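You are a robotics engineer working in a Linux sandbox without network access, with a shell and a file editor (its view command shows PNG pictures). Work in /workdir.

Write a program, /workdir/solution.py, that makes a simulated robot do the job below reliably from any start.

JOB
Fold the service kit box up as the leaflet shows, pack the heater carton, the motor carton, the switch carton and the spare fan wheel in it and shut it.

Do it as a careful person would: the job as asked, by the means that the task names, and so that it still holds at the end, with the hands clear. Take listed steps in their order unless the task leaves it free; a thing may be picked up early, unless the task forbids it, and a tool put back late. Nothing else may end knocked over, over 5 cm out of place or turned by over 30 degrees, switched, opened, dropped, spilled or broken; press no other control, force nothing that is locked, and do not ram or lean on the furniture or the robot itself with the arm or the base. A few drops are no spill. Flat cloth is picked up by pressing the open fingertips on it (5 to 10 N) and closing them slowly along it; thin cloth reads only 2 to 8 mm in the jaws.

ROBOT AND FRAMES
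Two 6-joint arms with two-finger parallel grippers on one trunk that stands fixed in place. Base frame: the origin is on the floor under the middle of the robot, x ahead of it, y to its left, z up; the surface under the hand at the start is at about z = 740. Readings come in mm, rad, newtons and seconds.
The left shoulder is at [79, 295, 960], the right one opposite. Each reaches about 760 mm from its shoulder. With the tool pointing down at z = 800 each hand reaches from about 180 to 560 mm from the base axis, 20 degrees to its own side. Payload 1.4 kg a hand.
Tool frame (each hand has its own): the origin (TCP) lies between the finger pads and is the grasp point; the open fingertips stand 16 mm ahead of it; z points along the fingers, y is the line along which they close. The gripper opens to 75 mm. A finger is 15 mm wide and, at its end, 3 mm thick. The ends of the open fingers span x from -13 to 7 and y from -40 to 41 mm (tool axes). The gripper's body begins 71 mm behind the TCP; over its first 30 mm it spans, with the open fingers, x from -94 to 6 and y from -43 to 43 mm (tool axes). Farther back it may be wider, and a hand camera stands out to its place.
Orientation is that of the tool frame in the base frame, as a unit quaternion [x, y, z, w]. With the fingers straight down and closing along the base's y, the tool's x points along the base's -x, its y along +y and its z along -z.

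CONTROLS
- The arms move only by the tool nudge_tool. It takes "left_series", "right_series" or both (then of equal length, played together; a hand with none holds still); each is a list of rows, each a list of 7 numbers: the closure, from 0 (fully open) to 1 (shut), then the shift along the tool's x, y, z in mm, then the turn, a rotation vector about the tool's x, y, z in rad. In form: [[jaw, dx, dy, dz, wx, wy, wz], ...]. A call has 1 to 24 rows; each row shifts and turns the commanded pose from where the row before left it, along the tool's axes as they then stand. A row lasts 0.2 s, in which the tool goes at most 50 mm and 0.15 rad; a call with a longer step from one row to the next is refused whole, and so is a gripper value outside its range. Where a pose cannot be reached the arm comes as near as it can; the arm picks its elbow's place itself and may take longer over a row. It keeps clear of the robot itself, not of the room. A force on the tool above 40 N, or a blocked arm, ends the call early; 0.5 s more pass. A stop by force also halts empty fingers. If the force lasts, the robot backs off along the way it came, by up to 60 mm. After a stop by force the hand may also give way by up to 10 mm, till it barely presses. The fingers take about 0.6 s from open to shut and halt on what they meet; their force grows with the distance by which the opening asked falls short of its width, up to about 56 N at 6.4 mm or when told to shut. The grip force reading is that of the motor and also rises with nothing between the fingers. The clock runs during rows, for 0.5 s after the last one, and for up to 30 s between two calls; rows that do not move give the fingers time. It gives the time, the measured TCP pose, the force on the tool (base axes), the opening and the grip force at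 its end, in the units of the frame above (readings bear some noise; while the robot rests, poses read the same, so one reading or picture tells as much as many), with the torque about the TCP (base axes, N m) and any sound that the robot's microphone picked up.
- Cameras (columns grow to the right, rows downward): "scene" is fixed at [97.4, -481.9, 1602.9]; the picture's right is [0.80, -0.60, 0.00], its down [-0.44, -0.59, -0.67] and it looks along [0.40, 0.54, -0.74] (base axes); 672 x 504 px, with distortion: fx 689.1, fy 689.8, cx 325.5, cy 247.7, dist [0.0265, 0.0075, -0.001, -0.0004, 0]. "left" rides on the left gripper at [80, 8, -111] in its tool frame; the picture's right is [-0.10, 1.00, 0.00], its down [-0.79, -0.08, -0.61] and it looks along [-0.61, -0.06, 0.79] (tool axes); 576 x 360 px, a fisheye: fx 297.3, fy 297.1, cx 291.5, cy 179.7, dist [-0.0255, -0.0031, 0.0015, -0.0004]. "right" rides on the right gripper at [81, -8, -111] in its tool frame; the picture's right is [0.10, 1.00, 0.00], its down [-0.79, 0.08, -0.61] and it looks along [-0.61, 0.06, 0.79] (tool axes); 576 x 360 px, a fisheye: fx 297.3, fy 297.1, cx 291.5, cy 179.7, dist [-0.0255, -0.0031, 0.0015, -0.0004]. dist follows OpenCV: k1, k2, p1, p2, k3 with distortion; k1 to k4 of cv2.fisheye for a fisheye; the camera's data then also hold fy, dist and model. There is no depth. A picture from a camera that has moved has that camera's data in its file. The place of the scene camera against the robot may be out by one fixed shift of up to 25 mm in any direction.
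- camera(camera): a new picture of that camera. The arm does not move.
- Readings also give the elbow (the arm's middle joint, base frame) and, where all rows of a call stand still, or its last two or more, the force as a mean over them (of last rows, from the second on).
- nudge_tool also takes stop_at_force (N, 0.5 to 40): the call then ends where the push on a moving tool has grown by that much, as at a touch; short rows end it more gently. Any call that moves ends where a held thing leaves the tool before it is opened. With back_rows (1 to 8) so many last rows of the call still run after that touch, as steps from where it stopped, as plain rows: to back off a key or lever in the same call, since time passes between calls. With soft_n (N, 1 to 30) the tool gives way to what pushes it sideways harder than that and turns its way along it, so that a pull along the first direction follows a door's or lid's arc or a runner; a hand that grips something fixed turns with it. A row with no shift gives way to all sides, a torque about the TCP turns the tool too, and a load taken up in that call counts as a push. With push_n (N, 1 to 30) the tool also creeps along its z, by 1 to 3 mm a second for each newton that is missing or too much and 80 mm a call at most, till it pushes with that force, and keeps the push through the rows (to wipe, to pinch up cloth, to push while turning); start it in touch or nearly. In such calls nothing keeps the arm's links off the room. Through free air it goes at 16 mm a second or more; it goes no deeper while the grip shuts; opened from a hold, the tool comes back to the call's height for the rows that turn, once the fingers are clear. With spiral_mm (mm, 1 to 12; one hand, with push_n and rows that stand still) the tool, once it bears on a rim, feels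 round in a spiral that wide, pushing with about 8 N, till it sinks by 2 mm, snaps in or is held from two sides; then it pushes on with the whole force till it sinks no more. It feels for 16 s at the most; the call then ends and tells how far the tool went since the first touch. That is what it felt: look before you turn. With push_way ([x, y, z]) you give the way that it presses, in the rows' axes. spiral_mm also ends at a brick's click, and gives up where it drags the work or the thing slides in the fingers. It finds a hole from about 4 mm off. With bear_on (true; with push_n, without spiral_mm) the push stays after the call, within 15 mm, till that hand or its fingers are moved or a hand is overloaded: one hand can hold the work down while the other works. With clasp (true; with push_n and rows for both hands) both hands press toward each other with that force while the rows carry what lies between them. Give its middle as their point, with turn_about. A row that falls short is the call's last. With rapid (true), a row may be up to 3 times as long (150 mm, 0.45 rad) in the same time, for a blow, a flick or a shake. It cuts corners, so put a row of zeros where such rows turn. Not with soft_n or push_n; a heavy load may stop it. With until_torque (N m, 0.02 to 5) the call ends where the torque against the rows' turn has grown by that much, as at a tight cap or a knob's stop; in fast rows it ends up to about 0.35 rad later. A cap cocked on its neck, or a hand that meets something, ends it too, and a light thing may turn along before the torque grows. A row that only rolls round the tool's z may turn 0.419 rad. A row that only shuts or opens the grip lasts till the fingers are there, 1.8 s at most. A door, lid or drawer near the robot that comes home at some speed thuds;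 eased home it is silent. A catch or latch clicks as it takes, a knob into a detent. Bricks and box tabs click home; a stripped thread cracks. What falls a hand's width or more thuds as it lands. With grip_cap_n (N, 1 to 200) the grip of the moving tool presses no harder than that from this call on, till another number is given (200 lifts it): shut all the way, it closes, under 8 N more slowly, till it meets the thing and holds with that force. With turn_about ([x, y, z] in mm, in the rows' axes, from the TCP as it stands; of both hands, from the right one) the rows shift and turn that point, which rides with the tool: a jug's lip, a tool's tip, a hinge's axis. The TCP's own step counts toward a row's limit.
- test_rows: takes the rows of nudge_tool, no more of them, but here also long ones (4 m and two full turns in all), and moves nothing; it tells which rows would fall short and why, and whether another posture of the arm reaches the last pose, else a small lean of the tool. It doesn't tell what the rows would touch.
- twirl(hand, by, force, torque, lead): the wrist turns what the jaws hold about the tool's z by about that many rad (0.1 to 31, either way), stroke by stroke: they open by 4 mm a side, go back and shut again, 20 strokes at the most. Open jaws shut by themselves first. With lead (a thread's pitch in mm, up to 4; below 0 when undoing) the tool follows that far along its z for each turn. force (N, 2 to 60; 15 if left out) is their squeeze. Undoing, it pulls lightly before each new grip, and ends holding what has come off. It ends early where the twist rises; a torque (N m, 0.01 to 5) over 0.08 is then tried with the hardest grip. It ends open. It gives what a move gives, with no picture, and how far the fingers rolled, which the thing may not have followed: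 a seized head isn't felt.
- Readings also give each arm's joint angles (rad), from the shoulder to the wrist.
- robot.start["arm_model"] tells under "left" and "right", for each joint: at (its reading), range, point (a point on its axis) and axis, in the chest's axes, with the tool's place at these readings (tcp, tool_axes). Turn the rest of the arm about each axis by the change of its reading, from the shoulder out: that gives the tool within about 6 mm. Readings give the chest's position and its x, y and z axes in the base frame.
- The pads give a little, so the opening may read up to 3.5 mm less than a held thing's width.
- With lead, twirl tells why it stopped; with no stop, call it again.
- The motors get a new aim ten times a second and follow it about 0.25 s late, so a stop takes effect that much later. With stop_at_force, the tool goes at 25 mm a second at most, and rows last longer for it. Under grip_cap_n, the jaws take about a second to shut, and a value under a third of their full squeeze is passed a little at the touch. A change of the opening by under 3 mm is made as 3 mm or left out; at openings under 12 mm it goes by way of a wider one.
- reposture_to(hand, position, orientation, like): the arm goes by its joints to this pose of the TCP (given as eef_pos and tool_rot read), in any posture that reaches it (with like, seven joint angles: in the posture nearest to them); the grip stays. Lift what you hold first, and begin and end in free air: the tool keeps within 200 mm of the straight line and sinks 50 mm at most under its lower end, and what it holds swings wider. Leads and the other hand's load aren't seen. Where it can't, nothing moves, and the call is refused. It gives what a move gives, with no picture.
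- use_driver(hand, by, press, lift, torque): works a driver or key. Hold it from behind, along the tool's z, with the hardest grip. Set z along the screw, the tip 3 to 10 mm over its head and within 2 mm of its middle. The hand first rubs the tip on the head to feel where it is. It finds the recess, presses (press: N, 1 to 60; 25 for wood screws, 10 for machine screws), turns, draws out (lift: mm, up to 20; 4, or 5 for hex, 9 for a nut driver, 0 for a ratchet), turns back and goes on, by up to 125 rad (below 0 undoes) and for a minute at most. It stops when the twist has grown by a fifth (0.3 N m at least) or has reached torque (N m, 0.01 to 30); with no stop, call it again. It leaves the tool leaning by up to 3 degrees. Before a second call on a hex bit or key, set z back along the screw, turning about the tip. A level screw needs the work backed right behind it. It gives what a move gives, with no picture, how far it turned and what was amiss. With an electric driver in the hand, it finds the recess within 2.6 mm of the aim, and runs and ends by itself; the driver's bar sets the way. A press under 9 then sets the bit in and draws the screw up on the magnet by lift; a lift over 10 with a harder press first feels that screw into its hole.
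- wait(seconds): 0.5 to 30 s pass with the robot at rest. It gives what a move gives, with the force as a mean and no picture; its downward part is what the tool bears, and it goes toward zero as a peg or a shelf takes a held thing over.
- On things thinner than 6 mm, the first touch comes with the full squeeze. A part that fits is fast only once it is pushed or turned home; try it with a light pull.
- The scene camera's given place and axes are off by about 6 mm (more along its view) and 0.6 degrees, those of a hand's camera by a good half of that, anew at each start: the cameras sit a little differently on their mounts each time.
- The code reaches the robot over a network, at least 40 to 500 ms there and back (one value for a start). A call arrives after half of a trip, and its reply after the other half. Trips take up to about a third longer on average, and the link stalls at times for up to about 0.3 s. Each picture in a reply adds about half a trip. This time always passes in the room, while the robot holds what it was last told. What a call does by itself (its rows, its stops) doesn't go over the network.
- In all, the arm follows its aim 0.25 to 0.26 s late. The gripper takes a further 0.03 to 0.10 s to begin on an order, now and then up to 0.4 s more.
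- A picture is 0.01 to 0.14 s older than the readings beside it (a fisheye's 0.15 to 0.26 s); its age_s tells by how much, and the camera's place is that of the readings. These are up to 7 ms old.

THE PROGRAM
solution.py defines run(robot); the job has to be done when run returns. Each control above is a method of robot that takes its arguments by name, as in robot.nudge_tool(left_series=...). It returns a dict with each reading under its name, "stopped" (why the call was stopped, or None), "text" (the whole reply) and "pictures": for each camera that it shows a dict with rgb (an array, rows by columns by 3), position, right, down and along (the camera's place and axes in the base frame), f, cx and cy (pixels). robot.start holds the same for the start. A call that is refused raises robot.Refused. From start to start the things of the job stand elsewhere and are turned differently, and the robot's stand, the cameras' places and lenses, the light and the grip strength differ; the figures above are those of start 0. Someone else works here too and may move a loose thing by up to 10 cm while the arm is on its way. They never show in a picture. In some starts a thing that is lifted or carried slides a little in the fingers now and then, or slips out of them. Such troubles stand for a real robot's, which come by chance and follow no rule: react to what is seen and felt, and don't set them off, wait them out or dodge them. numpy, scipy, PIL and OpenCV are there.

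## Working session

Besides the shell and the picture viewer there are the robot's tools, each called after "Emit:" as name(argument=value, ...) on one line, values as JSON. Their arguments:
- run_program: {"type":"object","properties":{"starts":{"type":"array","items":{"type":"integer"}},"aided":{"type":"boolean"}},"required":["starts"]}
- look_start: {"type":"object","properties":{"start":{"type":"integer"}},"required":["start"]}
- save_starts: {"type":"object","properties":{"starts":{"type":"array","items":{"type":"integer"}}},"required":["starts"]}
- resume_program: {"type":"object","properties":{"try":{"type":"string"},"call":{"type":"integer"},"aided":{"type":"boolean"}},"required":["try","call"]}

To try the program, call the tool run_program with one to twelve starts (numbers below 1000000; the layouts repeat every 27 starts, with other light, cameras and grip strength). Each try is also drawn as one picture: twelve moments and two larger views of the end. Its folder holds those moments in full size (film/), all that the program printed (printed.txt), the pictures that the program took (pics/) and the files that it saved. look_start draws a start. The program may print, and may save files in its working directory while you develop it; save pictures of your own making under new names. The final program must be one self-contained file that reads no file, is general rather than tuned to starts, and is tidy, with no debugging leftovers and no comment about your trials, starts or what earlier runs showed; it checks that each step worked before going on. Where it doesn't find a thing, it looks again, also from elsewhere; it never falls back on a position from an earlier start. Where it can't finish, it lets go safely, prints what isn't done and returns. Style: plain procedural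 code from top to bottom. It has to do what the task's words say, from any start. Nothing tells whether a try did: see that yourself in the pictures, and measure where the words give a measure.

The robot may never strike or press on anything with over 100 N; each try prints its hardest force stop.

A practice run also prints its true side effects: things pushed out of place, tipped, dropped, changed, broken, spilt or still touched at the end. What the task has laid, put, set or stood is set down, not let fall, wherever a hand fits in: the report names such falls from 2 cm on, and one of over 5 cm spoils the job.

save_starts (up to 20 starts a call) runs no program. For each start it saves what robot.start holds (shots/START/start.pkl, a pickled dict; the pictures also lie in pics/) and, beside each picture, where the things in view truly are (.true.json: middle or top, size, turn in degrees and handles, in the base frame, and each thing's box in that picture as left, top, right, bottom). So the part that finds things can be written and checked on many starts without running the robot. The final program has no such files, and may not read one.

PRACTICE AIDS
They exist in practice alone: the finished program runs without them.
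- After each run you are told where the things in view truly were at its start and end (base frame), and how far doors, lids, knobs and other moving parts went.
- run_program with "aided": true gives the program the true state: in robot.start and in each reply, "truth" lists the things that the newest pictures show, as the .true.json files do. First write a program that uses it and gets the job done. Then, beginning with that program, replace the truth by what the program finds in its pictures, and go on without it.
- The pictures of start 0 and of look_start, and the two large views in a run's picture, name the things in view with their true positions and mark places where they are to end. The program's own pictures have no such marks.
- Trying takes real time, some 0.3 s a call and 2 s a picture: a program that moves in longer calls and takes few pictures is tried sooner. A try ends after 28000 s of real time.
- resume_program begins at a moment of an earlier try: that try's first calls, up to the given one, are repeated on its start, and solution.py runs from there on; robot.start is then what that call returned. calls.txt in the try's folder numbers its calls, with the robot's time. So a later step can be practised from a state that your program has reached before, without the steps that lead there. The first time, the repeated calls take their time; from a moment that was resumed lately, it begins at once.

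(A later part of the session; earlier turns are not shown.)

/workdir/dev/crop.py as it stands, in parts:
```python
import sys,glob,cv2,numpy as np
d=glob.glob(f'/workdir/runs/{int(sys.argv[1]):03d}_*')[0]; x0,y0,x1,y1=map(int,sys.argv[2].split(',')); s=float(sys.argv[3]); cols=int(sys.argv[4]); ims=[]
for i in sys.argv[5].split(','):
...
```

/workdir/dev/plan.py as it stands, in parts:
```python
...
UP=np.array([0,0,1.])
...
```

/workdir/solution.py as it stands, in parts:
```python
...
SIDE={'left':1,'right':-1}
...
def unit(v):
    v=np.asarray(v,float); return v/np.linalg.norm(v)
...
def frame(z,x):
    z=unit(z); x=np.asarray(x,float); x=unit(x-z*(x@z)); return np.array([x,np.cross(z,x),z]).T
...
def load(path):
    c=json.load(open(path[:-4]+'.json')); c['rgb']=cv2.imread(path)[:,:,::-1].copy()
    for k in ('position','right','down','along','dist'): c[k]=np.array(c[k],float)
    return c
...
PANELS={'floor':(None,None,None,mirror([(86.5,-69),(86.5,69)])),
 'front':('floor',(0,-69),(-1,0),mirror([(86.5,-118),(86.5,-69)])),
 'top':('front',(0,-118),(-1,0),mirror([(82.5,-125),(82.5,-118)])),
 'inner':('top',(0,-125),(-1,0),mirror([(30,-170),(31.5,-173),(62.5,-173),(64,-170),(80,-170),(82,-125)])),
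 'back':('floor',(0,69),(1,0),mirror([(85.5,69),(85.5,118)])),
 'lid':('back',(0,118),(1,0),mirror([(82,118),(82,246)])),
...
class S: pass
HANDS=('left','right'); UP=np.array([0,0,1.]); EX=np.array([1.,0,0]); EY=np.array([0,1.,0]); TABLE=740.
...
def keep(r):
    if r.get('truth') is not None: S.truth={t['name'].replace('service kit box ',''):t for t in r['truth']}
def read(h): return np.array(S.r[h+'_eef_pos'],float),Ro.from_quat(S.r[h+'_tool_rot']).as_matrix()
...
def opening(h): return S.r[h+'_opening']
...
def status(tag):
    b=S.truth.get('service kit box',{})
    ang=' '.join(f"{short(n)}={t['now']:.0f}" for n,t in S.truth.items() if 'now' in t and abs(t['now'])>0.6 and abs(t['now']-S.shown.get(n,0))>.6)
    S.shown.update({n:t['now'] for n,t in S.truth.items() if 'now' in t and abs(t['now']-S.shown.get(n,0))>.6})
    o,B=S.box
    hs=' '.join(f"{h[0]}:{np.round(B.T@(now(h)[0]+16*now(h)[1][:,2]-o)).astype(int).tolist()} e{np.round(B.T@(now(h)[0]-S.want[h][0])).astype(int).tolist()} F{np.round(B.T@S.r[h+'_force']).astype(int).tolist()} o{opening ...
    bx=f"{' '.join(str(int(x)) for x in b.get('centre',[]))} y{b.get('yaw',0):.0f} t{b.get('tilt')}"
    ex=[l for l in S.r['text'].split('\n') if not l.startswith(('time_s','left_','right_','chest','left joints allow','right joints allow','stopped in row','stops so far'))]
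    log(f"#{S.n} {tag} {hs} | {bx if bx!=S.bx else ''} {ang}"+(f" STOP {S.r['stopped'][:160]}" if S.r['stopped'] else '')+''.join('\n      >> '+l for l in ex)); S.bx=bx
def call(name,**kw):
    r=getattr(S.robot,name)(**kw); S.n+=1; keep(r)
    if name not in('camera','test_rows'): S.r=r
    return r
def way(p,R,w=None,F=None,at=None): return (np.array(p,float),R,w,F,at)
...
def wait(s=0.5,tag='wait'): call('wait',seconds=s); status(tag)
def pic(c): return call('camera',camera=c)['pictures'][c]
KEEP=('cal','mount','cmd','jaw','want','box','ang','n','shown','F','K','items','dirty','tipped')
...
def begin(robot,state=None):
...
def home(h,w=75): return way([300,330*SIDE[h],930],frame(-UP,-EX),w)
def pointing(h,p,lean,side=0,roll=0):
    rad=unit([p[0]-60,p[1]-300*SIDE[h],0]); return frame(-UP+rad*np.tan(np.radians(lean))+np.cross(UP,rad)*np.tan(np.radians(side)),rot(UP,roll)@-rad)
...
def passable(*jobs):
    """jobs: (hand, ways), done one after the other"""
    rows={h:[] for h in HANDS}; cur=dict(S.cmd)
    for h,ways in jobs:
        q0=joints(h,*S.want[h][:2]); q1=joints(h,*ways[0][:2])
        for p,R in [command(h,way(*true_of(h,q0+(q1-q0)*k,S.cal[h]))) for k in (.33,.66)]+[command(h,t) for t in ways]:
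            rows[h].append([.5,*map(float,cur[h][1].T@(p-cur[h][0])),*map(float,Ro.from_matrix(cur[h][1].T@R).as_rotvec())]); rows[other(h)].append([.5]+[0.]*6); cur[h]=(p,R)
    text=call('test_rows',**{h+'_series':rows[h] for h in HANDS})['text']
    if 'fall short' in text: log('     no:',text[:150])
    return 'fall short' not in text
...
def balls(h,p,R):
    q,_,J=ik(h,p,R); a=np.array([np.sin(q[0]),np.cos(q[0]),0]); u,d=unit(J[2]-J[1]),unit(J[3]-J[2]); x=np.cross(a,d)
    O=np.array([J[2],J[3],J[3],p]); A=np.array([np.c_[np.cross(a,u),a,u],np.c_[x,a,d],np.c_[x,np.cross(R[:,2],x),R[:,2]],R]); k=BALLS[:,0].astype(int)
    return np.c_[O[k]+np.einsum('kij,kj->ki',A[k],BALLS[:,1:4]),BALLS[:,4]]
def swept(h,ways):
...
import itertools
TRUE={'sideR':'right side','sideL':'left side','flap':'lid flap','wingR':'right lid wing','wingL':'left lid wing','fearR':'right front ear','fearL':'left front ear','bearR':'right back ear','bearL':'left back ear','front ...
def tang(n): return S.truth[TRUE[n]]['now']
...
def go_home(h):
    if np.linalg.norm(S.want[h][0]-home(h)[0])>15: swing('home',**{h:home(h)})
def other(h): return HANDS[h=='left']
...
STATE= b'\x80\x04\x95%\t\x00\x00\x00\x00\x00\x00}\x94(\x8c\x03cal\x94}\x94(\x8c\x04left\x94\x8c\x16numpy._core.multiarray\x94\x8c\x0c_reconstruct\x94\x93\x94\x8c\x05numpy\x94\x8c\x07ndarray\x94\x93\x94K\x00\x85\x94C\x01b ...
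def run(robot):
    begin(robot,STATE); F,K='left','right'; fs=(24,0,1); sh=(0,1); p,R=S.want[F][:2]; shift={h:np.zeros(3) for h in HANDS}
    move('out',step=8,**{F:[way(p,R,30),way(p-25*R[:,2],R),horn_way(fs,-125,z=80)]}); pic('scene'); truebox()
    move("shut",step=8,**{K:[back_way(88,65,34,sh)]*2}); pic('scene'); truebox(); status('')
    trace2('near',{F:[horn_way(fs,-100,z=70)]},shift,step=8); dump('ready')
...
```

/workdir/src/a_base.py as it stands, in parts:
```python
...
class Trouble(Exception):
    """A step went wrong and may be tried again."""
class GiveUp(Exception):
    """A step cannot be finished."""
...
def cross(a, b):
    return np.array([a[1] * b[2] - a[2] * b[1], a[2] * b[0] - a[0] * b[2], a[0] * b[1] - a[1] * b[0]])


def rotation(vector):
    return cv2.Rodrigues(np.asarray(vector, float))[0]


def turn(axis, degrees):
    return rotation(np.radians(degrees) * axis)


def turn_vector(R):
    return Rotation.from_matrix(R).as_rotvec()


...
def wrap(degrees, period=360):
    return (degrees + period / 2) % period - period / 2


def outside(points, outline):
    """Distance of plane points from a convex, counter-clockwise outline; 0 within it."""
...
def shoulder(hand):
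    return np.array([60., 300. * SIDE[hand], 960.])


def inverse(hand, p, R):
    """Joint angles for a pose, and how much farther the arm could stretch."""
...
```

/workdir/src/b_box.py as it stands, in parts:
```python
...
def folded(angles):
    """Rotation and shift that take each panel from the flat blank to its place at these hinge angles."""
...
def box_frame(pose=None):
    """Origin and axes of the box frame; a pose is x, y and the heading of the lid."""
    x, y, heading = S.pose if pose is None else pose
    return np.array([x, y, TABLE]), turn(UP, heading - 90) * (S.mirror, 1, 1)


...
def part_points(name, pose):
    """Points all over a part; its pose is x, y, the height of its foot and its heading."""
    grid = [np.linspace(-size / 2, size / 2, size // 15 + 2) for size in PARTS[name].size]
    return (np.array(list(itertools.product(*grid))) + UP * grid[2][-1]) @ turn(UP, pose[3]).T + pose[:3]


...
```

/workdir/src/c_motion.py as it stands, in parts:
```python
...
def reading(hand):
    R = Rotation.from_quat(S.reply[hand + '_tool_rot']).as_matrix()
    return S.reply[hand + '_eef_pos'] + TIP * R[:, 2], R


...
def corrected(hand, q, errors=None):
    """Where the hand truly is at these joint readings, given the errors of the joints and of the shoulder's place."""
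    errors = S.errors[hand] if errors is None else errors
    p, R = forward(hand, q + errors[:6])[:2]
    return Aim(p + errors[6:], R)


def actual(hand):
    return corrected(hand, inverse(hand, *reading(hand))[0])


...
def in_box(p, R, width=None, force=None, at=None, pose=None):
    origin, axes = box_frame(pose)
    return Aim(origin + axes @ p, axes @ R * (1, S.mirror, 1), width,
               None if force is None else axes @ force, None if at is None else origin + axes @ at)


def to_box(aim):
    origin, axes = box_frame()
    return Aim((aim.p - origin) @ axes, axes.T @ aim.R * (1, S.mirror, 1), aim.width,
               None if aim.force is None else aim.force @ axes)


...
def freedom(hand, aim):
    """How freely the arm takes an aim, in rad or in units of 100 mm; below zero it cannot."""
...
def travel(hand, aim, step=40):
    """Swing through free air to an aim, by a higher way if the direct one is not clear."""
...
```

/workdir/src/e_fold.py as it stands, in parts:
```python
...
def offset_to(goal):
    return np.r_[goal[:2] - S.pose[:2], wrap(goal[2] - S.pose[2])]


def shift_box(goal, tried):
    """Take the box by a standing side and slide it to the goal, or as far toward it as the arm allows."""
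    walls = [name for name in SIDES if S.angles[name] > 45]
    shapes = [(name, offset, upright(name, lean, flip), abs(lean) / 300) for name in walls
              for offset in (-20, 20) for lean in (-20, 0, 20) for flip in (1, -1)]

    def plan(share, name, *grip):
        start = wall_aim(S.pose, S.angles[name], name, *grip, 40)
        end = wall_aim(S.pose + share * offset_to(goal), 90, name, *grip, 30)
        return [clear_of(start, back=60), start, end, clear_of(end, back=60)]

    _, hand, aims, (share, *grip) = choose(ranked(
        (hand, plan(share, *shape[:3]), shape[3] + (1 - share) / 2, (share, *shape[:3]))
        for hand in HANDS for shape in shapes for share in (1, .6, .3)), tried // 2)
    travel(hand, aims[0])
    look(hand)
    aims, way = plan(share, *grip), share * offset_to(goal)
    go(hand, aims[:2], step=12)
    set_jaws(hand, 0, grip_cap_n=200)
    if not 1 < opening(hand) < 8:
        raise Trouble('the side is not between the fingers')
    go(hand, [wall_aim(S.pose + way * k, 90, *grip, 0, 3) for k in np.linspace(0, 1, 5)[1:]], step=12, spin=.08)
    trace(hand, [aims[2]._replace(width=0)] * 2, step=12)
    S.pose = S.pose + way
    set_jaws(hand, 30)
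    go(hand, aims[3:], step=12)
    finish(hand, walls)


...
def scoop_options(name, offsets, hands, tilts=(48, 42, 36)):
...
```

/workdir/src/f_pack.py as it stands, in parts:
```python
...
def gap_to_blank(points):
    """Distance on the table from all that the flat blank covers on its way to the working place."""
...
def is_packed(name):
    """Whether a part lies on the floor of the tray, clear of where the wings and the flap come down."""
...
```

```bash
cd /workdir/src; cat > d_vision.py <<'E'
# ---------------------------------------------------------------- the hand cameras

def given_mount(hand):
    """Place and axes of a hand's camera in the tool's axes."""
    picture, (p, R) = S.robot.start['pictures'][hand], reading(hand)
    axes = frame(np.array(picture['along']), np.array(picture['right']))
    return Aim((picture['position'] - p) @ R, R.T @ axes)


def ramp(values, low, high):
    return np.clip((values - low) / (high - low), 0, 1)


def as_view(hand, q, picture):
    """A picture with the joint readings that go with it, and with maps of where it shows card and table."""
    image = gaussian_filter(picture['rgb'].astype(np.float32), (.6, .6, 0))
    red, green, blue = np.log(image + 6).transpose(2, 0, 1)
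    lit = ramp(image.max(2), 22, 36)
    return SimpleNamespace(
        hand=hand, q=q, image=image, lens=[picture[key] for key in ('f', 'fy', 'cx', 'cy', 'dist')],
        warmth=image[..., 0] - image[..., 1], shade=red,
        card=lit * ramp(red - green, .08, .16) * ramp(red - green, .7, .55) * ramp(green - blue, .12, .22),
        table=lit * ramp(green - red, .12, .25) * ramp(green - blue, -.02, .06))


def snap(hand):
    return as_view(hand, inverse(hand, *reading(hand))[0], call('camera', camera=hand)['pictures'][hand])


def camera_of(view):
    tool, mount = corrected(view.hand, view.q), S.mount[view.hand]
    return Aim(tool.p + tool.R @ mount.p, tool.R @ mount.R)


def nudged(camera, change):
    return Aim(camera.p + change[:3], rotation(np.radians(change[3:])) @ camera.R)


def project(view, camera, points):
    fx, fy, cx, cy, dist = view.lens
    rays = (points - camera.p) @ camera.R
    radius = np.hypot(rays[..., 0], rays[..., 1]) + 1e-9
    angle = np.minimum(np.arctan2(radius, rays[..., 2]), 1.4)
    return (angle * np.polyval([*dist[3::-1], 1], angle ** 2) / radius)[..., None] * rays[..., :2] * (fx, fy) + (cx, cy)


def onto_table(eye, points, height=TABLE):
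    return (eye + (points - eye) * ((height - eye[2]) / np.minimum(points[:, 2] - eye[2], -1e-3))[:, None])[:, :2]


def seen_at(view, pixels, height=TABLE):
    """Where the rays through these pixels meet a level plane."""
    fx, fy, cx, cy, dist = view.lens
    flat = (pixels - (cx, cy)) / (fx, fy)
    angle = radius = np.linalg.norm(flat, axis=1) + 1e-9
    for _ in range(6):
        angle = radius / np.polyval([*dist[3::-1], 1], angle ** 2)
    camera = camera_of(view)
    rays = np.c_[flat * (np.sin(angle) / radius)[:, None], np.cos(angle)]
    return onto_table(camera.p, camera.p + rays @ camera.R.T, height)


def sample(image, pixels, order=1):
    return map_coordinates(image, [pixels[..., 1], pixels[..., 0]], order=order)


def solve(residuals, x, prior, spread, weights, tolerance, rounds=3):
    """Gauss-Newton steps that discount residuals over `tolerance`, with a normal prior on each unknown."""
    for _ in range(rounds):
        r = residuals(x)
        slopes = np.array([(residuals(x + step) - r) / .01 for step in .01 * np.eye(len(x))])
        weighted = slopes * weights / (1 + (r / tolerance) ** 2)
        x = x - np.linalg.solve(weighted @ slopes.T + np.diag(spread ** -2), weighted @ r + (x - prior) / spread ** 2)
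    return x


def strongest(strength, offsets, least):
    """The offset of the peak in each row, and whether it is a true one."""
    peak = strength.argmax(1)
    return offsets[peak], (strength.max(1) > least) & (peak > 0) & (peak < len(offsets) - 1)


def finger_outline():
    """Points on the outline of the open fingers as the camera sees them, each with its tangent and its outward side."""
    backs = np.array([(1, 3.2), (4, 3.8), (8, 4.5), (12, 5.2), (16, 5.9), (22, 7.1), (26, 7.9), (30, 9.4), (34, 11.1),
                      (38, 12.9), (42, 14.5), (46, 16.3), (51, 18.5), (56, 20.7), (61, 22.9)])
    edges = np.array([(6, -11.1), (10, -14.4), (14, -17.7), (18, -20.2), (22, -22.7), (26, -25.2), (31, -28.2),
                      (36, -31.5), (41, -34.5), (46, -37.6), (51, -42.1), (56, -45.6)])
    outline = []
    for side in (1, -1):
        for line, out in (([(5, side * (37.5 + y), -depth) for depth, y in backs], side * EY),
                          ([(x, side * 37.5, -depth) for depth, x in edges], -EX),
                          ([(5, side * y, 0) for y in (38.9, 39.2, 39.5)], UP)):
            outline += [(p, unit(tangent), out) for p, tangent in zip(line, np.gradient(np.array(line), axis=0))]
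    return np.array(outline).transpose(1, 0, 2)


def image_normals(view, camera, points, tangents, outward):
    pixels = project(view, camera, points)
    normals = (project(view, camera, points + .1 * tangents) - pixels)[:, ::-1] * (1, -1)
    normals *= np.sign(((project(view, camera, points + .1 * outward) - pixels) * normals).sum(1))[:, None]
    return pixels, normals / (np.linalg.norm(normals, axis=1)[:, None] + 1e-12)


def fit_mount(views):
    """How the camera truly sits, from the dark open fingers against the bright blank."""
    view, given = views[0], S.mount[views[0].hand]
    bright = np.max([view.image.max(2) for view in views], 0)
    points, tangents, outward = finger_outline()
    normals = image_normals(view, given, points, tangents, outward)[1]

    def contrast(change):
        pixels = project(view, nudged(given, change), points)
        return np.clip(sample(bright, pixels + 2.5 * normals) - sample(bright, pixels - 2 * normals), -40, 40).sum()

    grid = np.arange(-12, 12.1, 1.5)
    change = max((np.r_[given.R @ shift, 0, 0, 0] for shift in itertools.product(grid, grid, (-6, 0, 6))), key=contrast)
    for reach in (6, 3, 2):
        pixels, normals = image_normals(view, nudged(given, change), points, tangents, outward)
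        offsets = np.arange(-reach, reach + .01, .1)
        inner, outer = (sample(bright, pixels[:, None] + normals[:, None] * (offsets + d)[:, None]) for d in (-.75, .75))
        offset, found = strongest(outer - inner, offsets, 12)
        change = solve(lambda x: ((project(view, nudged(given, x), points) - pixels) * normals).sum(1) - offset,
                       change, 0, np.repeat([3., .3], 3), found / .4 ** 2, reach / 4)
    return nudged(given, change)


# ---------------------------------------------------------------- seeing the box

def card_model():
    """Samples of the blank: panel, point, tangent, outward side and face along every rim; panel and point within."""
    rims, fill = [], []
    for index, (name, panel) in enumerate(PANELS.items()):
        corners = np.c_[panel.outline, np.zeros(len(panel.outline))]
        for a, b in zip(corners, np.roll(corners, -1, 0)):
            count, tangent = int(np.linalg.norm(b - a) / 5), unit(b - a)
            for p in np.linspace(a, b, 2 * count + 1)[1::2]:
                tab = name == 'inner' and p[1] < -169 and 30 < abs(p[0]) < 64
                rims += [((index,) * 3, p - 3 * tab * EY + UP * CARD * (face > 0), tangent, cross(tangent, UP), face * UP)
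                         for face in (1, -1)]
        low, high = corners.min(0), corners.max(0)
        grid = np.array(list(itertools.product(*(np.linspace(a + 5, b - 5, int((b - a) / 16) + 1)
                                                 for a, b in zip(low[:2], high[:2])))))
        fill += [(index, x, y, CARD / 2) for x, y in grid[outside(grid, panel.outline) == 0]]
    rims, fill = np.array(rims), np.array(fill)
    return SimpleNamespace(panel=rims[:, 0, 0].astype(int), point=rims[:, 1], ways=rims[:, 2:],
                           fill_panel=fill[:, 0].astype(int), fill=fill[:, 1:])


MODEL = card_model()
NAMES = list(PANELS)


def family(names):
    """For each panel, whether it is one of these or hangs on one of them."""
    members = set(names)
    for name, panel in PANELS.items():
        members |= {name} if panel.parent in members else set()
    return np.isin(NAMES, list(members))


def placed(pose, angles):
    """Axes and shift of every panel in the base frame."""
    origin, axes = box_frame(pose)
    turns, shifts = zip(*folded(angles).values())
    return axes @ np.array(turns), origin + np.array(shifts) @ axes.T


def carried_by(places, panel, points):
    return np.einsum('kij,kj->ki', places[0][panel], points) + places[1][panel]


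def visible_rims(view, camera, places, chosen):
    """Rim samples of the chosen panels that stand out against something farther away: their indices, pixels and
    outward normals in the picture, and whether what lies behind them is card."""
    index = np.flatnonzero(chosen[MODEL.panel])
    points = carried_by(places, MODEL.panel[index], MODEL.point[index])
    tangent, out, face = np.einsum('kij,knj->nki', places[0][MODEL.panel[index]], MODEL.ways[index])
    rays = points - camera.p
    keep = (rays * out).sum(1) * (rays * face).sum(1) < 0
    index, points, rays, tangent, outward = index[keep], points[keep], rays[keep], tangent[keep], (out + face)[keep]
    aside = np.cross(tangent, rays)
    aside *= (np.sign((aside * outward).sum(1)) * np.linalg.norm(rays, axis=1) / np.linalg.norm(aside, axis=1))[:, None]
    hidden, backed = np.zeros((2, len(index)), bool)
    for axes, shift, panel in zip(*places, PANELS.values()):
        eye, beside = (camera.p - shift) @ axes - UP * CARD / 2, (rays + aside / 140) @ axes
        depth = -eye[2] / beside[:, 2]
        hit = (depth > 0) & (outside(eye[:2] + depth[:, None] * beside[:, :2], panel.outline) < 2)
        hidden |= hit & ((depth < 1) | (abs(eye[2] + rays @ axes[:, 2]) < 4.5))
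        backed |= hit
    pixels, normals = image_normals(view, camera, points[~hidden], tangent[~hidden], aside[~hidden] / 300)
    return index[~hidden], pixels, normals, backed[~hidden]


def rim_strength(view, pixels, normals, backed, offsets):
    """How much the picture looks like each rim at these offsets along its normal (1 is a clear edge), and whether it
    shows card or table there at all."""
    def beside(image, distance):
        return sample(image, pixels[:, None] + normals[:, None] * (offsets + distance)[:, None])

    card_in, card_out, table_out = beside(view.card, -2), beside(view.card, 2.5), beside(view.table, 2.5)
    on_table = (beside(view.warmth, -.75) - beside(view.warmth, .75)) / 20 * table_out
    on_card = abs(beside(view.shade, -.75) - beside(view.shade, .75)) / .1 * card_out
    known = np.minimum(card_in + beside(view.table, -2), card_out + table_out)
    return np.where(backed[:, None], on_card, on_table) * card_in, known


def agreement(views, cameras, pose, angles, chosen):
    """How many samples of the chosen panels the pictures bear out, and how many they speak against."""
    places, found, missed = placed(pose, angles), 0, 0
    within = chosen[MODEL.fill_panel]
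    for view, camera in zip(views, cameras):
        _, pixels, normals, backed = visible_rims(view, camera, places, chosen)
        strength, known = rim_strength(view, pixels, normals, backed, np.array([-1., 0, 1]))
        support, weight = np.clip(strength.max(1, initial=0), 0, 1), np.where(backed, .5, 1) * known[:, 1]
        fill = project(view, camera, carried_by(places, MODEL.fill_panel[within], MODEL.fill[within]))
        found += weight @ support
        missed += weight @ (1 - support) + 6 * sample(view.table, fill).sum()
    return found, missed


def refine(views, cameras, pose, angles, reaches, chosen, slack=1):
    """Draw the rims of the chosen panels onto the edges in the pictures, looking `reaches` pixels far in turn.
    The pose, the hinges and the cameras give way; `slack` is how little the cameras' places are trusted."""
    hinges = [name for name, free in zip(NAMES[1:], chosen[1:]) if free and slack == 1]
    start = np.r_[pose, [angles[name] for name in hinges], np.zeros(6 * len(views))]
    spread = np.r_[15, 15, 5, [4] * len(hinges), np.tile(np.repeat([1., .25], 3) * slack, len(views))]

    def unpack(x):
        changes = x[3 + len(hinges):].reshape(-1, 6)
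        return list(map(nudged, cameras, changes)), x[:3], {**angles, **dict(zip(hinges, x[3:]))}

    def residuals(x):
        moved, *state = unpack(x)
        places = placed(*state)
        return np.concatenate([
            ((project(view, camera, carried_by(places, MODEL.panel[index], MODEL.point[index])) - target) * normals).sum(1)
            for view, camera, (index, target, normals, _) in zip(views, moved, matches)])

    x = start
    for reach in reaches:
        moved, *state = unpack(x)
        matches, offsets = [], np.linspace(-reach, reach, 33 + 4 * (reach > 8) * reach)
        for view, camera in zip(views, moved):
            index, pixels, normals, backed = visible_rims(view, camera, placed(*state), chosen)
            offset, found = strongest(rim_strength(view, pixels, normals, backed, offsets)[0], offsets, .5)
            found &= ~backed | (reach < 5)
            matches.append((index[found], (pixels + normals * offset[:, None])[found], normals[found],
                            np.where(backed[found], .1, .5)))
        x = solve(residuals, x, start, spread, np.concatenate([match[3] for match in matches]), reach / 3)
    return unpack(x)


def search_poses(views, cameras, centre, spans, steps):
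    """Poses round `centre`, ordered by how well the box then lies on card in the pictures rather than on table."""
    fill = carried_by(placed((0, 0, 0), S.angles), MODEL.fill_panel, MODEL.fill)[::2]
    xs, ys, headings = (middle + np.arange(-span, span + 1, step) for middle, span, step in zip(centre, spans, steps))
    shifts, scored = np.array(list(itertools.product(xs, ys, [0]))), []
    for heading in headings:
        points = shifts[:, None] + fill @ turn(UP, heading).T
        score = sum(sample(view.card - 1.5 * view.table, project(view, camera, points), 0).sum(1)
                    for view, camera in zip(views, cameras))
        scored.append((score.max(), np.r_[shifts[score.argmax(), :2], heading]))
    return [pose for _, pose in sorted(scored, key=lambda entry: -entry[0])]


EVERYTHING = family(['floor'])


def fit_box(views, pose, unsure):
    cameras, angles = [camera_of(view) for view in views], dict(S.angles)
    sure = ~family(unsure) if len(unsure) < 8 else EVERYTHING
    cameras, pose, angles = refine(views, cameras, pose, angles, (16, 8, 4), sure)
    for name in [name for name in NAMES[1:] if name in unsure]:
        def merit(angle):
            found, missed = agreement(views, cameras, pose, {**angles, name: angle}, family([name]))
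            return found - .4 * missed - abs(angle - angles[name]) / 40

        angles[name] = max(np.arange(-3., 130, 2.5), key=merit)
    fitted, pose, angles = refine(views, [camera_of(view) for view in views], pose, angles, (6, 4, 2), EVERYTHING)
    return pose, angles, *agreement(views, fitted, pose, angles, EVERYTHING)


def see_box(views, unsure=()):
    """Update the box's pose and hinge angles; of the hinges in `unsure` little is known beforehand."""
    fit = fit_box(views, S.pose, unsure)
    if fit[2] < 1.2 * fit[3]:
        pose = search_poses(views, map_cameras(views), S.pose, (130, 130, 40), (10, 10, 5))[0]
        fit = max(fit, fit_box(views, pose, unsure), key=lambda fit: fit[2] - .4 * fit[3])
    carried = [name for name in PARTS if is_packed(name)]
    before = box_frame(), S.pose[2]
    S.pose, S.angles = fit[:2]
    for name in carried:
        (origin, axes), heading = before
        S.parts[name] = np.r_[in_box((S.parts[name][:3] - origin) @ axes, axes).p, S.parts[name][3] + S.pose[2] - heading]


def map_cameras(views):
    return [camera_of(view) for view in views]


def look(hand, unsure=()):
    """Look at the box from where the hand is."""
    pose = S.pose
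    see_box([snap(hand)], unsure)
    if abs(offset_to(pose) * (1, 1, 2.5)).max() > 30:
        raise Trouble('the box has moved')


def review(unsure=()):
    """Look at the box from both sides, with both hands out of the way."""
    for hand in HANDS:
        go_home(hand)
    see_box([snap(hand) for hand in HANDS], unsure)


# ---------------------------------------------------------------- seeing the parts

def part_mask(name, view):
    return view.card > 2


def see_part(name, views):
    return name in S.parts


def table_is_free(points):
    """Whether the first pictures show bare table, or the blank on it, at and round these points."""
    ring = [(22 * cos(a), 22 * sin(a), 0) for a in range(0, 360, 45)]
    points = (points[points[:, 2] < TABLE + 1, None] + ring).reshape(-1, 3)
    return np.max([sample(view.table + view.card, project(view, camera_of(view), points))
                   for view in S.first_views], 0).min() > .5


def scan_table(shift=0):
    """Pictures of the whole table within reach."""
    views = []
    for hand in HANDS:
        go_home(other(hand))
        for x, lean in ((290, 0), (400, 27)):
            travel(hand, Aim(np.array([x + abs(shift) / 3, (230 + shift) * SIDE[hand], 975]),
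                             turn(EY, -lean) @ frame(-UP, -EX), 75))
            views.append(snap(hand))
    go_home(HANDS[1])
    return views


def find_part(name):
    for shift in (0, 150, -130):
        if name in S.parts or see_part(name, scan_table(shift)):
            return
    raise Trouble(f'the {name} is nowhere to be seen')


# ---------------------------------------------------------------- the first look round

def fit_blank(view, poses):
    """The camera's pose and that of the flat blank as one picture shows them, and how well it bears them out."""
    fits = []
    for pose in poses:
        pose = search_poses([view], map_cameras([view]), pose, (45, 45, 9), (5, 5, 3))[0]
        cameras, pose, _ = refine([view], map_cameras([view]), pose, S.angles, (20, 12, 6, 3, 2), EVERYTHING, 20)
        found, missed = agreement([view], cameras, pose, S.angles, EVERYTHING)
        fits.append((found - missed, cameras[0], pose))
    return max(fits, key=lambda fit: fit[0])


def find_blank():
    for shift in (0, -130, 150):
        views, fits = scan_table(shift), []
        for view in views:
            poses = search_poses([view], map_cameras([view]), (460, 0, 0), (200, 340, 175), (20, 20, 10))
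            turned = next(pose for pose in poses if abs(wrap(pose[2] - poses[0][2])) > 100)
            fits.append(fit_blank(view, [poses[0], turned]))
        merit, _, pose = max(fits, key=lambda fit: fit[0])
        if merit > 50:
            return pose, views
    raise GiveUp('the blank is nowhere to be seen')


def calibrate():
    """Find the errors of the arms' readings by looking at the resting blank from several postures."""
    middle, sightings = in_box([0, 55, 0], np.eye(3)).p, []
    for hand in HANDS:
        views = []
        for lean, side, roll, height in ((10, 0, 0, 150), (30, 25, -60, 100), (5, -25, 60, 100), (35, -10, 20, 75)):
            p = middle + [0, 50 * SIDE[hand], height]
            R = pointing(hand, p, lean, side * SIDE[hand], roll * SIDE[hand])
            toward = unit((shoulder(hand) - p) * (1, 1, 0))
            travel(hand, max((Aim(p + toward * back, R, 75) for back in range(0, 200, 10)),
                             key=lambda aim: min(.15, freedom(hand, aim))))
            views.append(snap(hand))
        go_home(hand)
        views.append(snap(hand))
        S.mount[hand] = mount = fit_mount(views)
        for view in views:
            merit, camera, pose = fit_blank(view, [S.pose])
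            origin, axes = box_frame(pose)
            R = camera.R @ mount.R.T
            if merit > 30:
                sightings.append((hand, view.q, (camera.p - R @ mount.p - origin) @ axes, axes.T @ R))
    if min(sum(sighting[0] == hand for sighting in sightings) for hand in HANDS) < 3:
        raise Trouble('the blank was not seen well enough')

    def residuals(x):
        (origin, axes), errors = box_frame(x[:3]), dict(zip(HANDS, x[3:].reshape(2, 9)))
        parts = [x[3:] / np.tile([.02, .02, .02, .05, .05, .05, 12, 12, 5], 2)]
        for hand, q, p, R in sightings:
            tool = corrected(hand, q, errors[hand])
            parts += [origin + axes @ p - tool.p, turn_vector(axes @ R @ tool.R.T) / .005]
        for hand in HANDS:
            p, R = np.array([300, 330 * SIDE[hand], 914]), frame(-UP, -EX)
            parts.append((corrected(hand, inverse(hand, p, R)[0], errors[hand]).p - p) / 5)
        return np.concatenate(parts)

    start = least_squares(residuals, np.r_[S.pose, np.zeros(18)], x_scale='jac').x
    fit = least_squares(residuals, start, x_scale='jac', loss='soft_l1', f_scale=2)
    if np.percentile(abs(fit.fun), 85) > 3.5:
        raise Trouble('the sightings of the blank disagree')
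    S.pose, S.errors = fit.x[:3], dict(zip(HANDS, fit.x[3:].reshape(2, 9)))
    for hand in HANDS:
        S.aim[hand] = corrected(hand, inverse(hand, *S.sent[hand])[0])._replace(width=75)
    S.calibrated = True


def survey():
    def locate(_):
        S.pose, S.first_views = find_blank()
        calibrate()

    S.calibrated = False
    insist('measure the blank', lambda: S.calibrated, locate, 3)
    S.mirror = -1 if sin(S.pose[2]) > 0 else 1
    S.lid_hand = 'right' if S.mirror > 0 else 'left'
    S.work_x = 402.
    for name in PARTS:
        see_part(name, S.first_views)
    review()


E
cd /workdir; cat > dev/h.py <<'E'


# ================================================================ development harness
import pickle, sys, time
H = SimpleNamespace(n=0, truth={}, off=np.zeros(2), shown={}, bx='', data=[], views=[], step=0)
def log(*a): print(*a, file=H.log); H.log.flush()
def I(v): return ','.join(str(int(round(x))) for x in v)
def tname(n):
    e = {'near': 'right' if S.mirror > 0 else 'left', 'far': 'left' if S.mirror > 0 else 'right'}
    w = n.split()
    if w[0] in e: return e[w[0]] + ' ' + ' '.join(w[1:]).replace('wing', 'lid wing')
    return {'front': 'front wall', 'top': 'wall top', 'inner': 'inner wall', 'back': 'back wall', 'lid': 'lid', 'flap': 'lid flap', 'floor': '?'}[n]
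def sn(n): return ''.join(w[0] for w in n.split()).upper() if ' ' in n else n
def tangles(): return {n: H.truth[tname(n)]['now'] for n in PANELS if tname(n) in H.truth}
def tpose():
    b = H.truth.get('service kit box')
    return b and np.array([*(b['centre'][:2] + H.off), wrap(b['yaw'] + 90)])
def tpart(n):
    t = H.truth.get(n)
    return t and np.array([*(t['centre'][:2] + H.off), t['foot_top_z'][0], t['yaw']])
def keep(r):
    if r.get('truth') is not None:
        H.fresh = {t['name'].replace('service kit box ', ''): t for t in r['truth']}; H.truth.update(H.fresh)
def where():
    f = sys._getframe(2); out = []
    while f:
        n = f.f_code.co_name
        if n not in ('move', 'go', 'follow', 'trace', 'set_jaws', 'call', '<lambda>', 'insist', 'fold_to', 'run', '<module>', 'h_call', 'h_see_box', 'h_see_part') and f.f_code.co_filename == __file__: out.append(f'{n}:{f.f_lineno}' if not out else n)
        f = f.f_back
    return '<'.join(out[:2])
_call = call
def h_call(control, **kw):
    r = _call(control, **kw); H.n += 1; keep(r)
    if control == 'test_rows':
        if 'fall short' in r['text']: log('   no:', r['text'][:110].replace('\n', ' '))
    elif control != 'camera':
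        hs = ''
        for h in HANDS:
            if h + '_series' in kw:
                a = actual(h); ax = box_frame()[1]
                hs += f" {h[0]}:{I(to_box(a).p)} e{I((a.p - S.aim[h].p) @ ax)} F{I(r[h + '_force'] @ ax)} o{opening(h):.0f} g{r[h + '_finger_force']:.0f}"
        ex = [l for l in r['text'].split('\n') if not l.startswith(('time_s', 'left_', 'right_', 'chest', 'left joints allow', 'right joints allow', 'stopped in row', 'stops so far'))]
        ch = ''
        if H.aided:
            T = tangles(); ch = ' '.join(f'{sn(n)}={v:.0f}' for n, v in T.items() if abs(v - H.shown.get(n, 0)) > 1.5); H.shown.update({n: v for n, v in T.items() if abs(v - H.shown.get(n, 0)) > 1.5})
        log(f"#{H.n} {where()}{hs} | {ch}" + (f" STOP {r['stopped'][:150]}" if r['stopped'] else '') + ''.join(' >> ' + l[:150] for l in ex))
        if FILM and any(w in where() for w in FILM): r2 = _call('camera', camera='scene'); H.n += 1; keep(r2)
    else: H.views.append((H.n, r['pictures'][kw['camera']]))
    return r
call = h_call
def pack_views(views): return [(v.hand, v.q, v.n, v.lens, v.jpg) for v in views]
_snap = snap
def snap(hand):
    v = _snap(hand); v.n = H.n; v.jpg = cv2.imencode('.png', H.views.pop()[1]['rgb'])[1]; return v
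def record(kind, views, **more):
    H.data.append(dict(kind=kind, n=H.n, where=where(), views=pack_views(views), state={k: pickle.loads(pickle.dumps(getattr(S, k, None))) for k in ('pose', 'angles', 'mirror', 'errors', 'mount', 'parts', 'carried')},
                       tpose=tpose() if H.aided else None, tangles=tangles() if H.aided else None, tparts={n: tpart(n) for n in PARTS} if H.aided else None, **more))
    with open('data.pkl', 'ab') as f: pickle.dump(H.data.pop(), f)
_see_box = see_box
def h_see_box(views, unsure=()):
    record('box', views, unsure=list(unsure)); old = dict(S.angles); t0 = time.process_time()
    if SEE or not H.aided: _see_box(views, unsure)
    msg = ''
    if H.aided:
        T = tangles(); tp = tpose()
        if SEE:
            d = np.r_[S.pose[:2] - tp[:2], wrap(S.pose[2] - tp[2])]; bad = ' '.join(f'{sn(n)}={S.angles[n]:.0f}/{v:.0f}' for n, v in T.items() if abs(S.angles[n] - v) > 5)
            msg = f' err {np.round(d, 1).tolist()} {bad}' + (' BAD' if abs(d).max() > 4 or any(abs(S.angles[n] - v) > 10 for n, v in T.items()) else '')
        if SEE < 2: S.pose = tp; S.angles.update(T)
    log(f"   SEE#{H.n} {where()} {I(S.pose)}", ' '.join(f'{sn(n)}={v:.0f}' for n, v in S.angles.items() if abs(v - old[n]) > 3 or n in unsure and len(unsure) < 6) + msg)
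see_box = h_see_box
_see_part = see_part
def h_see_part(name, views):
    record('part', views, name=name); ok = None; msg = ''
    if SEE or not H.aided: ok = _see_part(name, views)
    if H.aided and tpart(name) is not None:
        t = tpart(name)
        if ok and SEE: msg = f'err {np.round(np.r_[S.parts[name][:3] - t[:3], wrap(S.parts[name][3] - t[3], 180)], 1).tolist()}'
        elif SEE: msg = 'BAD'
        if SEE < 2: S.parts[name] = t; ok = True
    log('   PART', name, ok and I(S.parts[name]), ok and I(to_box(Aim(S.parts[name][:3], np.eye(3))).p), msg)
    return ok
see_part = h_see_part
_calibrate = calibrate
def calibrate():
    log('   blank', I(S.pose)); _calibrate()
    if H.aided: H.off = np.zeros(2); H.off = (S.pose - tpose())[:2]
    log('   CAL', np.round(S.pose, 1), 'off', np.round(H.off, 1), H.aided and tpose()[2], *[f'{I(np.degrees(S.errors[h][:6]) * 10)}/{I(S.errors[h][6:])}' for h in HANDS])
_fit_blank = fit_blank
def fit_blank(view, poses):
    record('blank', [view], poses=poses); f = _fit_blank(view, poses); log('   fit', view.hand, round(f[0]), I(f[2])); return f
_choose, _with_hold = choose, with_hold
def describe(o): return f'{o.hand} {o.score:.2f} ' + ' '.join(str(x) for x in (o.shape if isinstance(o.shape, tuple) else ()) if not isinstance(x, (np.ndarray, tuple))) + f' z{I(100 * to_box(o.aims[1]).R[:, 2])} x{I(100 * to_box(o.aims[1]).R[:, 0])}'
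def choose(options, skip=0):
    o = _choose(options, skip); log('   OPT', where(), describe(o), len(options)); return o
def with_hold(options, spots, skip=0):
    o = _with_hold(options, spots, skip); log('   OPT', where(), describe(o), len(options), 'hold', I(to_box(S.aim[other(o.hand)]).p[:2])); return o
_insist = insist
def insist(task, done, act, tries=4):
    def logged(k):
        dump(f'c{H.n}'); log(f'=== {task} try {k} (call {H.n}, step {H.step})')
        try: act(k)
        except Trouble as t:
            log('   TROUBLE', t)
            if HALT: raise RuntimeError('halt')
            raise
    _insist(task, done, logged, tries)
def dump(name):
    d = {k: v for k, v in vars(S).items() if k not in ('robot', 'reply', 'first_views')}
    d = {k: ({h: tuple(a) for h, a in v.items()} if k in ('aim', 'mount') else v) for k, v in d.items()}
    pickle.dump((d, H.n, H.off, H.step, H.truth, pack_views(getattr(S, 'first_views', []))), open(f'state_{name}.pkl', 'wb'))
def unpack_view(hand, q, n, lens, png):
    v = as_view(hand, q, dict(zip(('f', 'fy', 'cx', 'cy', 'dist'), lens), rgb=cv2.imdecode(png, 1))); v.n, v.jpg = n, png; return v
_print = print
def run(robot):
    H.log = open('log.txt', 'w'); H.aided = robot.start.get('truth') is not None; keep(robot.start)
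    if STATE:
        import base64
        d, H.n, H.off, H.step, H.truth, fv = pickle.loads(base64.b64decode(STATE)); vars(S).update(d); S.robot, S.reply = robot, robot.start
        S.aim = {h: Aim(*a) for h, a in S.aim.items()}; S.mount = {h: Aim(*a) for h, a in S.mount.items()}; S.first_views = [unpack_view(*v) for v in fv]
    else: begin(robot)
    try:
        if 'experiment' in globals(): return experiment()
        for H.step in range(H.step, min(UNTIL, len(STEPS))):
            dump(f'c{H.n}'); log(f'##### step {H.step} {STEPS[H.step][0]} (call {H.n}) t={S.reply["time_s"]:.0f}')
            STEPS[H.step][1]()
        H.step += 1; dump(f'c{H.n}'); log('##### END', H.n, f't={S.reply["time_s"]:.0f}')
        if UNTIL > 10: call('wait', seconds=20); review(['back', 'lid'])
    except (Trouble, GiveUp, RuntimeError) as e: log('##### FAILED', repr(e)); call('camera', camera='scene')
    except Exception:
        import traceback; log(traceback.format_exc()[-1200:])
E
cat > dev/mk.sh <<'E'
#!/bin/bash
# mk.sh "SEE=0;UNTIL=99;HALT=0;FILM=()" [RUN call] [exp.py]
cd /workdir; cat src/[a-g]_*.py > solution.py; [ "$1" = final ] && exit
echo "SEE=0;UNTIL=99;HALT=0;FILM=();STATE=None;$1" >> solution.py
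if [ -n "$2" ]; then python3 - $2 $3 >> solution.py <<'P'
import sys,glob,base64
d=glob.glob(f'runs/{int(sys.argv[1]):03d}_*')[0]; print('STATE=',repr(base64.b64encode(open(f'{d}/state_c{sys.argv[2]}.pkl','rb').read()).decode()))
P
fi
cat dev/h.py $4 >> solution.py; python3 -c "import solution"
E
cat > dev/off.py <<'E'
import pickle,glob,sys,json,time
exec(''.join(open(f).read() for f in sorted(glob.glob('/workdir/src/[a-g]_*.py'))))
S.errors={h:np.zeros(9) for h in HANDS}; S.angles=dict.fromkeys(PANELS,0.); S.parts={}; S.mirror=1; S.carried=None; S.work_x=402.; S.lid_hand='right'; S.aim={h:home(h) for h in HANDS}; S.jaws=dict.fromkeys(HANDS,0.)
def I(v): return ','.join(str(int(round(x))) for x in v)
def things(k):
    T={}
    for c in ('scene','left','right'):
        t=json.load(open(f'/workdir/shots/{k}/pics/000_{c}.true.json')); T.update({x['name']:x for x in (t.get('things',t) if isinstance(t,dict) else t)})
    return T
def layout(k):
    T=things(k); b=T['service kit box']; S.pose=np.array([*b['centre'][:2],wrap(b['yaw']+90)]); S.mirror=-1 if sin(S.pose[2])>0 else 1; S.lid_hand='right' if S.mirror>0 else 'left'
    S.parts={n:np.array([*T[n]['centre'][:2],TABLE,T[n]['yaw']]) for n in PARTS}; S.angles=dict.fromkeys(PANELS,0.)
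def unpack_view(hand,q,n,lens,png):
    v=as_view(hand,q,dict(zip(('f','fy','cx','cy','dist'),lens),rgb=cv2.imdecode(png,1))); v.n=n; return v
def records(run,kind=None):
    with open(glob.glob(f'/workdir/runs/{run:03d}_*/data.pkl')[0],'rb') as f:
        class U(pickle.Unpickler):
            def find_class(s,m,n): return Aim if n=='Aim' else super().find_class(m,n)
        while f.peek(1):
            r=U(f).load()
            if kind in (None,r['kind']): yield r
def restore(r): vars(S).update(r['state']); return [unpack_view(*v) for v in r['views']]
E
sed -i "s/pickle.loads(pickle.dumps(getattr(S, k, None)))/({h: tuple(m) for h, m in S.mount.items()} if k == 'mount' else pickle.loads(pickle.dumps(getattr(S, k, None))))/" dev/h.py
sed -i "s/^def restore(r): vars(S).update(r\['state'\]); /def restore(r): vars(S).update(pickle.loads(pickle.dumps(r['state']))); S.mount={h:Aim(*m) for h,m in S.mount.items()}; /" dev/off.py
mkdir -p dev/old; mv dev/{kin,cam,box,vis0,lib,geo,ops,mot,plan,e1,e2,e_probe,e_scoop1,p?,t?,t10}.py dev/old/
cat > dev/t1.py <<'E'
exec(open('/workdir/dev/off.py').read())
print([round(freedom(h,home(h)),2) for h in HANDS],[round(freedom('left',Aim(np.array([x,y,975.]),turn(EY,-l)@frame(-UP,-EX),75)),2) for x,l in ((290,0),(400,27)) for y in (230,100,380)])
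for k in (0,3,5,8):
    st=pickle.load(open(f'/workdir/shots/{k}/start.pkl','rb')); S.robot=SimpleNamespace(start=st); S.reply=st; S.mount={h:given_mount(h) for h in HANDS}; layout(k); tp=S.pose
    h='left'; v=as_view(h,inverse(h,*reading(h))[0],st['pictures'][h]); t0=time.time(); m=fit_mount([v]); t1=time.time()
    poses=search_poses([v],map_cameras([v]),(460,0,0),(200,340,175),(20,20,10)); t2=time.time(); turned=next(p for p in poses if abs(wrap(p[2]-poses[0][2]))>100)
    print(k,np.round(m.p-S.mount[h].p,1),I(tp),[(round(f[0]),I(f[2])) for f in (fit_blank(v,[p]) for p in (poses[0],turned))],round(t1-t0,1),round(t2-t1,1),round(time.time()-t2,1))
for k in range(27):
    layout(k); t0=time.time(); inway=[n for n in PARTS if gap_to_blank(part_points(n,S.parts[n]))<=40]
    for n in inway: del S.parts[n]
    print(k,S.mirror,[n[:3] for n in inway],[(o[0].hand[0],round(o[0].score,2)) if o else None for o in (scoop_options(n,(0,-35,35),HANDS) for n in SIDES)],round(time.time()-t0,1),end=' | ' if k%2==0 else '\n')
E
python3 dev/t1.py 2>&1 | tail -25 | cut -c1-200
```

```text
[np.float64(0.21), np.float64(0.21)] [np.float64(0.18), np.float64(0.14), np.float64(0.18), np.float64(0.67), np.float64(0.57), np.float64(0.66)]
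0 [-4.1 -0.3  1.8] 467,147,-108 [(224, '464,147,-110'), (-141, '422,24,78')] 0.1 0.6 0.3
3 [ 2.1  0.1 -0.8] 475,-21,-78 [(208, '484,-28,-77'), (-83, '512,-133,110')] 0.1 0.6 0.3
5 [-0.4  0.9  5.2] 423,6,-98 [(-137, '400,-125,87'), (231, '415,-2,-100')] 0.1 0.6 0.3
8 [ 3.3 -3.3 -3.7] 424,187,116 [(176, '415,191,116'), (-66, '347,305,-66')] 0.1 0.6 0.3
0 1 [] [('l', np.float64(-0.04)), None] 0.5 | 1 1 ['spa'] [('l', np.float64(-0.05)), None] 0.5
2 1 ['mot', 'swi'] [('l', np.float64(0.05)), None] 0.5 | 3 1 ['mot'] [('l', np.float64(0.1)), None] 0.5
4 1 ['swi'] [('l', 0.2), ('l', 0.28)] 0.6 | 5 1 ['hea', 'spa'] [('r', np.float64(0.17)), ('r', np.float64(0.11))] 0.6
6 1 ['spa'] [('r', np.float64(0.09)), ('r', np.float64(-0.06))] 0.5 | 7 1 ['swi', 'spa'] [('l', 0.17), ('l', np.float64(0.12))] 0.5
8 -1 ['mot', 'spa'] [('l', 0.26), ('l', 0.3)] 0.6 | 9 1 ['hea', 'spa'] [('l', np.float64(0.16)), ('l', np.float64(0.06))] 0.6
10 -1 ['hea', 'swi', 'spa'] [('r', 0.27), ('r', 0.26)] 0.6 | 11 1 ['swi', 'spa'] [('l', 0.26), ('l', 0.26)] 0.6
12 -1 [] [('l', np.float64(-0.05)), None] 0.5 | 13 1 ['swi', 'spa'] [('l', 0.17), ('l', np.float64(0.16))] 0.7
14 1 ['swi', 'spa'] [('l', np.float64(0.09)), ('l', np.float64(-0.0))] 0.5 | 15 1 [] [('r', 0.26), ('r', np.float64(0.25))] 0.6
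16 -1 ['mot'] [('l', np.float64(0.01)), None] 0.5 | 17 -1 ['mot', 'swi', 'spa'] [('l', np.float64(0.19)), ('l', 0.3)] 0.7
18 1 ['swi', 'spa'] [('l', np.float64(0.15)), ('l', 0.3)] 0.7 | 19 1 ['hea', 'mot'] [('r', np.float64(0.02)), ('r', 0.3)] 0.6
20 -1 ['swi', 'spa'] [('r', np.float64(-0.06)), None] 0.5 | 21 1 ['swi'] [('l', 0.26), ('l', 0.3)] 0.6
22 -1 ['hea', 'swi'] [('r', 0.18), ('r', np.float64(0.28))] 0.7 | 23 -1 ['hea', 'swi'] [('r', np.float64(0.24)), ('r', np.float64(0.14))] 0.5
24 1 ['hea'] [('l', np.float64(0.01)), None] 0.5 | 25 1 ['spa'] [('r', np.float64(-0.02)), ('r', np.float64(0.11))] 0.4
26 1 ['hea', 'swi', 'spa'] [('l', np.float64(0.19)), ('l', 0.3)] 0.7 | 
```

```bash
cd /workdir
cat > dev/lg.sh <<'E'
#!/bin/bash
# lg.sh [RUN] ; V=1 shows moves; A=from call, N=lines
d=$(ls -d /workdir/runs/${1:+$(printf %03d $1)}* | tail -1)
awk -v a=${A:-0} -v v=${V:-0} '{ if (match($0,/^#[0-9]+/)) n=substr($0,2,RLENGTH-1)+0; if (n<a) next; if ($0 ~ /^#[0-9]/ && $0 !~ /STOP|>>/ && (v==0 || $2 ~ /^(travel|go_home|settle)/)) next; if (v==0 && $0 ~ /SEE#/ && $0 !~ /BAD|review/) next; print }' $d/log.txt | grep -v -E "${X:-^zzz}" | sed -E 's/ o0 g4.//g; s/ \| *$//; s/np.float64//g' | cut -c1-${W:-150} | if [ -n "$A" ]; then head -${N:-60}; else tail -${N:-60}; fi
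E
dev/mk.sh "SEE=1;HALT=1"
```

```text
(no output)
```

Emit:
run_program(starts=[5], aided=true)

```text
start 5: the program ran to its end; ended at 111 s after 75 calls; force stops 0; side effects: none; picture: runs/090_start5/film.png
truly, at the start (base frame, mm): service kit box middle [423.0, 6.0, 741.0], turned 172.0 degrees; heater carton middle [442.0, 275.0, 753.0], turned 2.0 degrees; service kit box inside top [422.0, 4.0, 743.0], turned 172.0 degrees; motor carton middle [692.0, 149.0, 753.0], turned -20.0 degrees; switch carton middle [465.0, -357.0, 751.0], turned -180.0 degrees; spare fan wheel middle [513.0, -282.0, 748.0], turned -163.0 degrees; service kit box right side middle [312.0, 20.0, 741.0], turned to 0.0 degrees (shut 90.0, open 0.0); service kit box right front ear middle [325.0, 114.0, 741.0], turned to -0.0 degrees (shut 90.0, open 0.0); service kit box right lid wing middle [299.0, -165.0, 741.0], turned to 0.0 degrees (shut 90.0, open 0.0); service kit box right back ear middle [300.0, -72.0, 741.0], turned to 0.0 degrees (shut 90.0, open 0.0); service kit box lid middle [399.0, -175.0, 741.0], turned to -0.0 degrees (shut 90.0, open 0.0); service kit box back wall middle [410.0, -87.0, 741.0], turned to -0.0 degrees (shut 90.0, open 0.0); service kit box front wall middle [435.0, 99.0, 741.0], turned to -0.0 degrees (shut 90.0, open 0.0); service kit box wall top middle [439.0, 126.0, 741.0], turned to -0.0 degrees (shut 90.0, open 0.0); service kit box lid flap middle [388.0, -258.0, 741.0], turned to 0.0 degrees (shut 90.0, open 0.0); service kit box inner wall middle [442.0, 153.0, 741.0], turned to -0.0 degrees (shut 90.0, open 0.0)
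truly, at the end (base frame, mm): service kit box middle [423.0, 6.0, 741.0], turned 172.0 degrees; heater carton middle [491.0, 350.0, 753.0], turned 1.0 degrees; service kit box inside top [422.0, 4.0, 743.0], turned 172.0 degrees; motor carton middle [692.0, 149.0, 753.0], turned -20.0 degrees; switch carton middle [465.0, -357.0, 751.0], turned -180.0 degrees; spare fan wheel middle [546.0, -332.0, 748.0], turned -165.0 degrees; service kit box left lid wing middle [498.0, -191.0, 741.0], turned to 0.0 degrees (shut 90.0, open 0.0); service kit box lid flap middle [388.0, -258.0, 741.0], turned to 0.0 degrees (shut 90.0, open 0.0); service kit box lid middle [399.0, -175.0, 741.0], turned to -0.0 degrees (shut 90.0, open 0.0); service kit box left back ear middle [520.0, -101.0, 741.0], turned to 0.0 degrees (shut 90.0, open 0.0); service kit box back wall middle [410.0, -87.0, 741.0], turned to -0.0 degrees (shut 90.0, open 0.0); leaflet middle [740.0, -209.0, 873.0], turned -82.0 degrees; service kit box right lid wing middle [299.0, -165.0, 741.0], turned to 0.0 degrees (shut 90.0, open 0.0); service kit box left side middle [533.0, -9.0, 741.0], turned to 0.0 degrees (shut 90.0, open 0.0); service kit box inner wall middle [442.0, 153.0, 741.0], turned to -0.0 degrees (shut 90.0, open 0.0); service kit box right front ear middle [325.0, 114.0, 741.0], turned to -0.0 degrees (shut 90.0, open 0.0)
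truly, parts that move: service kit box right side turns from 90 (shut) to 0 (open) degrees: 0 at the start, 0 to 0 on the way, 0 at the end; service kit box right front ear turns from 90 (shut) to 0 (open) degrees: -0 at the start, -0 to -0 on the way, -0 at the end; service kit box right lid wing turns from 90 (shut) to 0 (open) degrees: 0 at the start, 0 to 0 on the way, 0 at the end; service kit box right back ear turns from 90 (shut) to 0 (open) degrees: 0 at the start, 0 to 0 on the way, 0 at the end; service kit box lid turns from 90 (shut) to 0 (open) degrees: -0 at the start, -0 to -0 on the way, -0 at the end; service kit box back wall turns from 90 (shut) to 0 (open) degrees: -0 at the start, -0 to -0 on the way, -0 at the end; service kit box front wall turns from 90 (shut) to 0 (open) degrees: -0 at the start, -0 to -0 on the way, -0 at the end; service kit box wall top turns from 90 (shut) to 0 (open) degrees: -0 at the start, -0 to -0 on the way, -0 at the end
```

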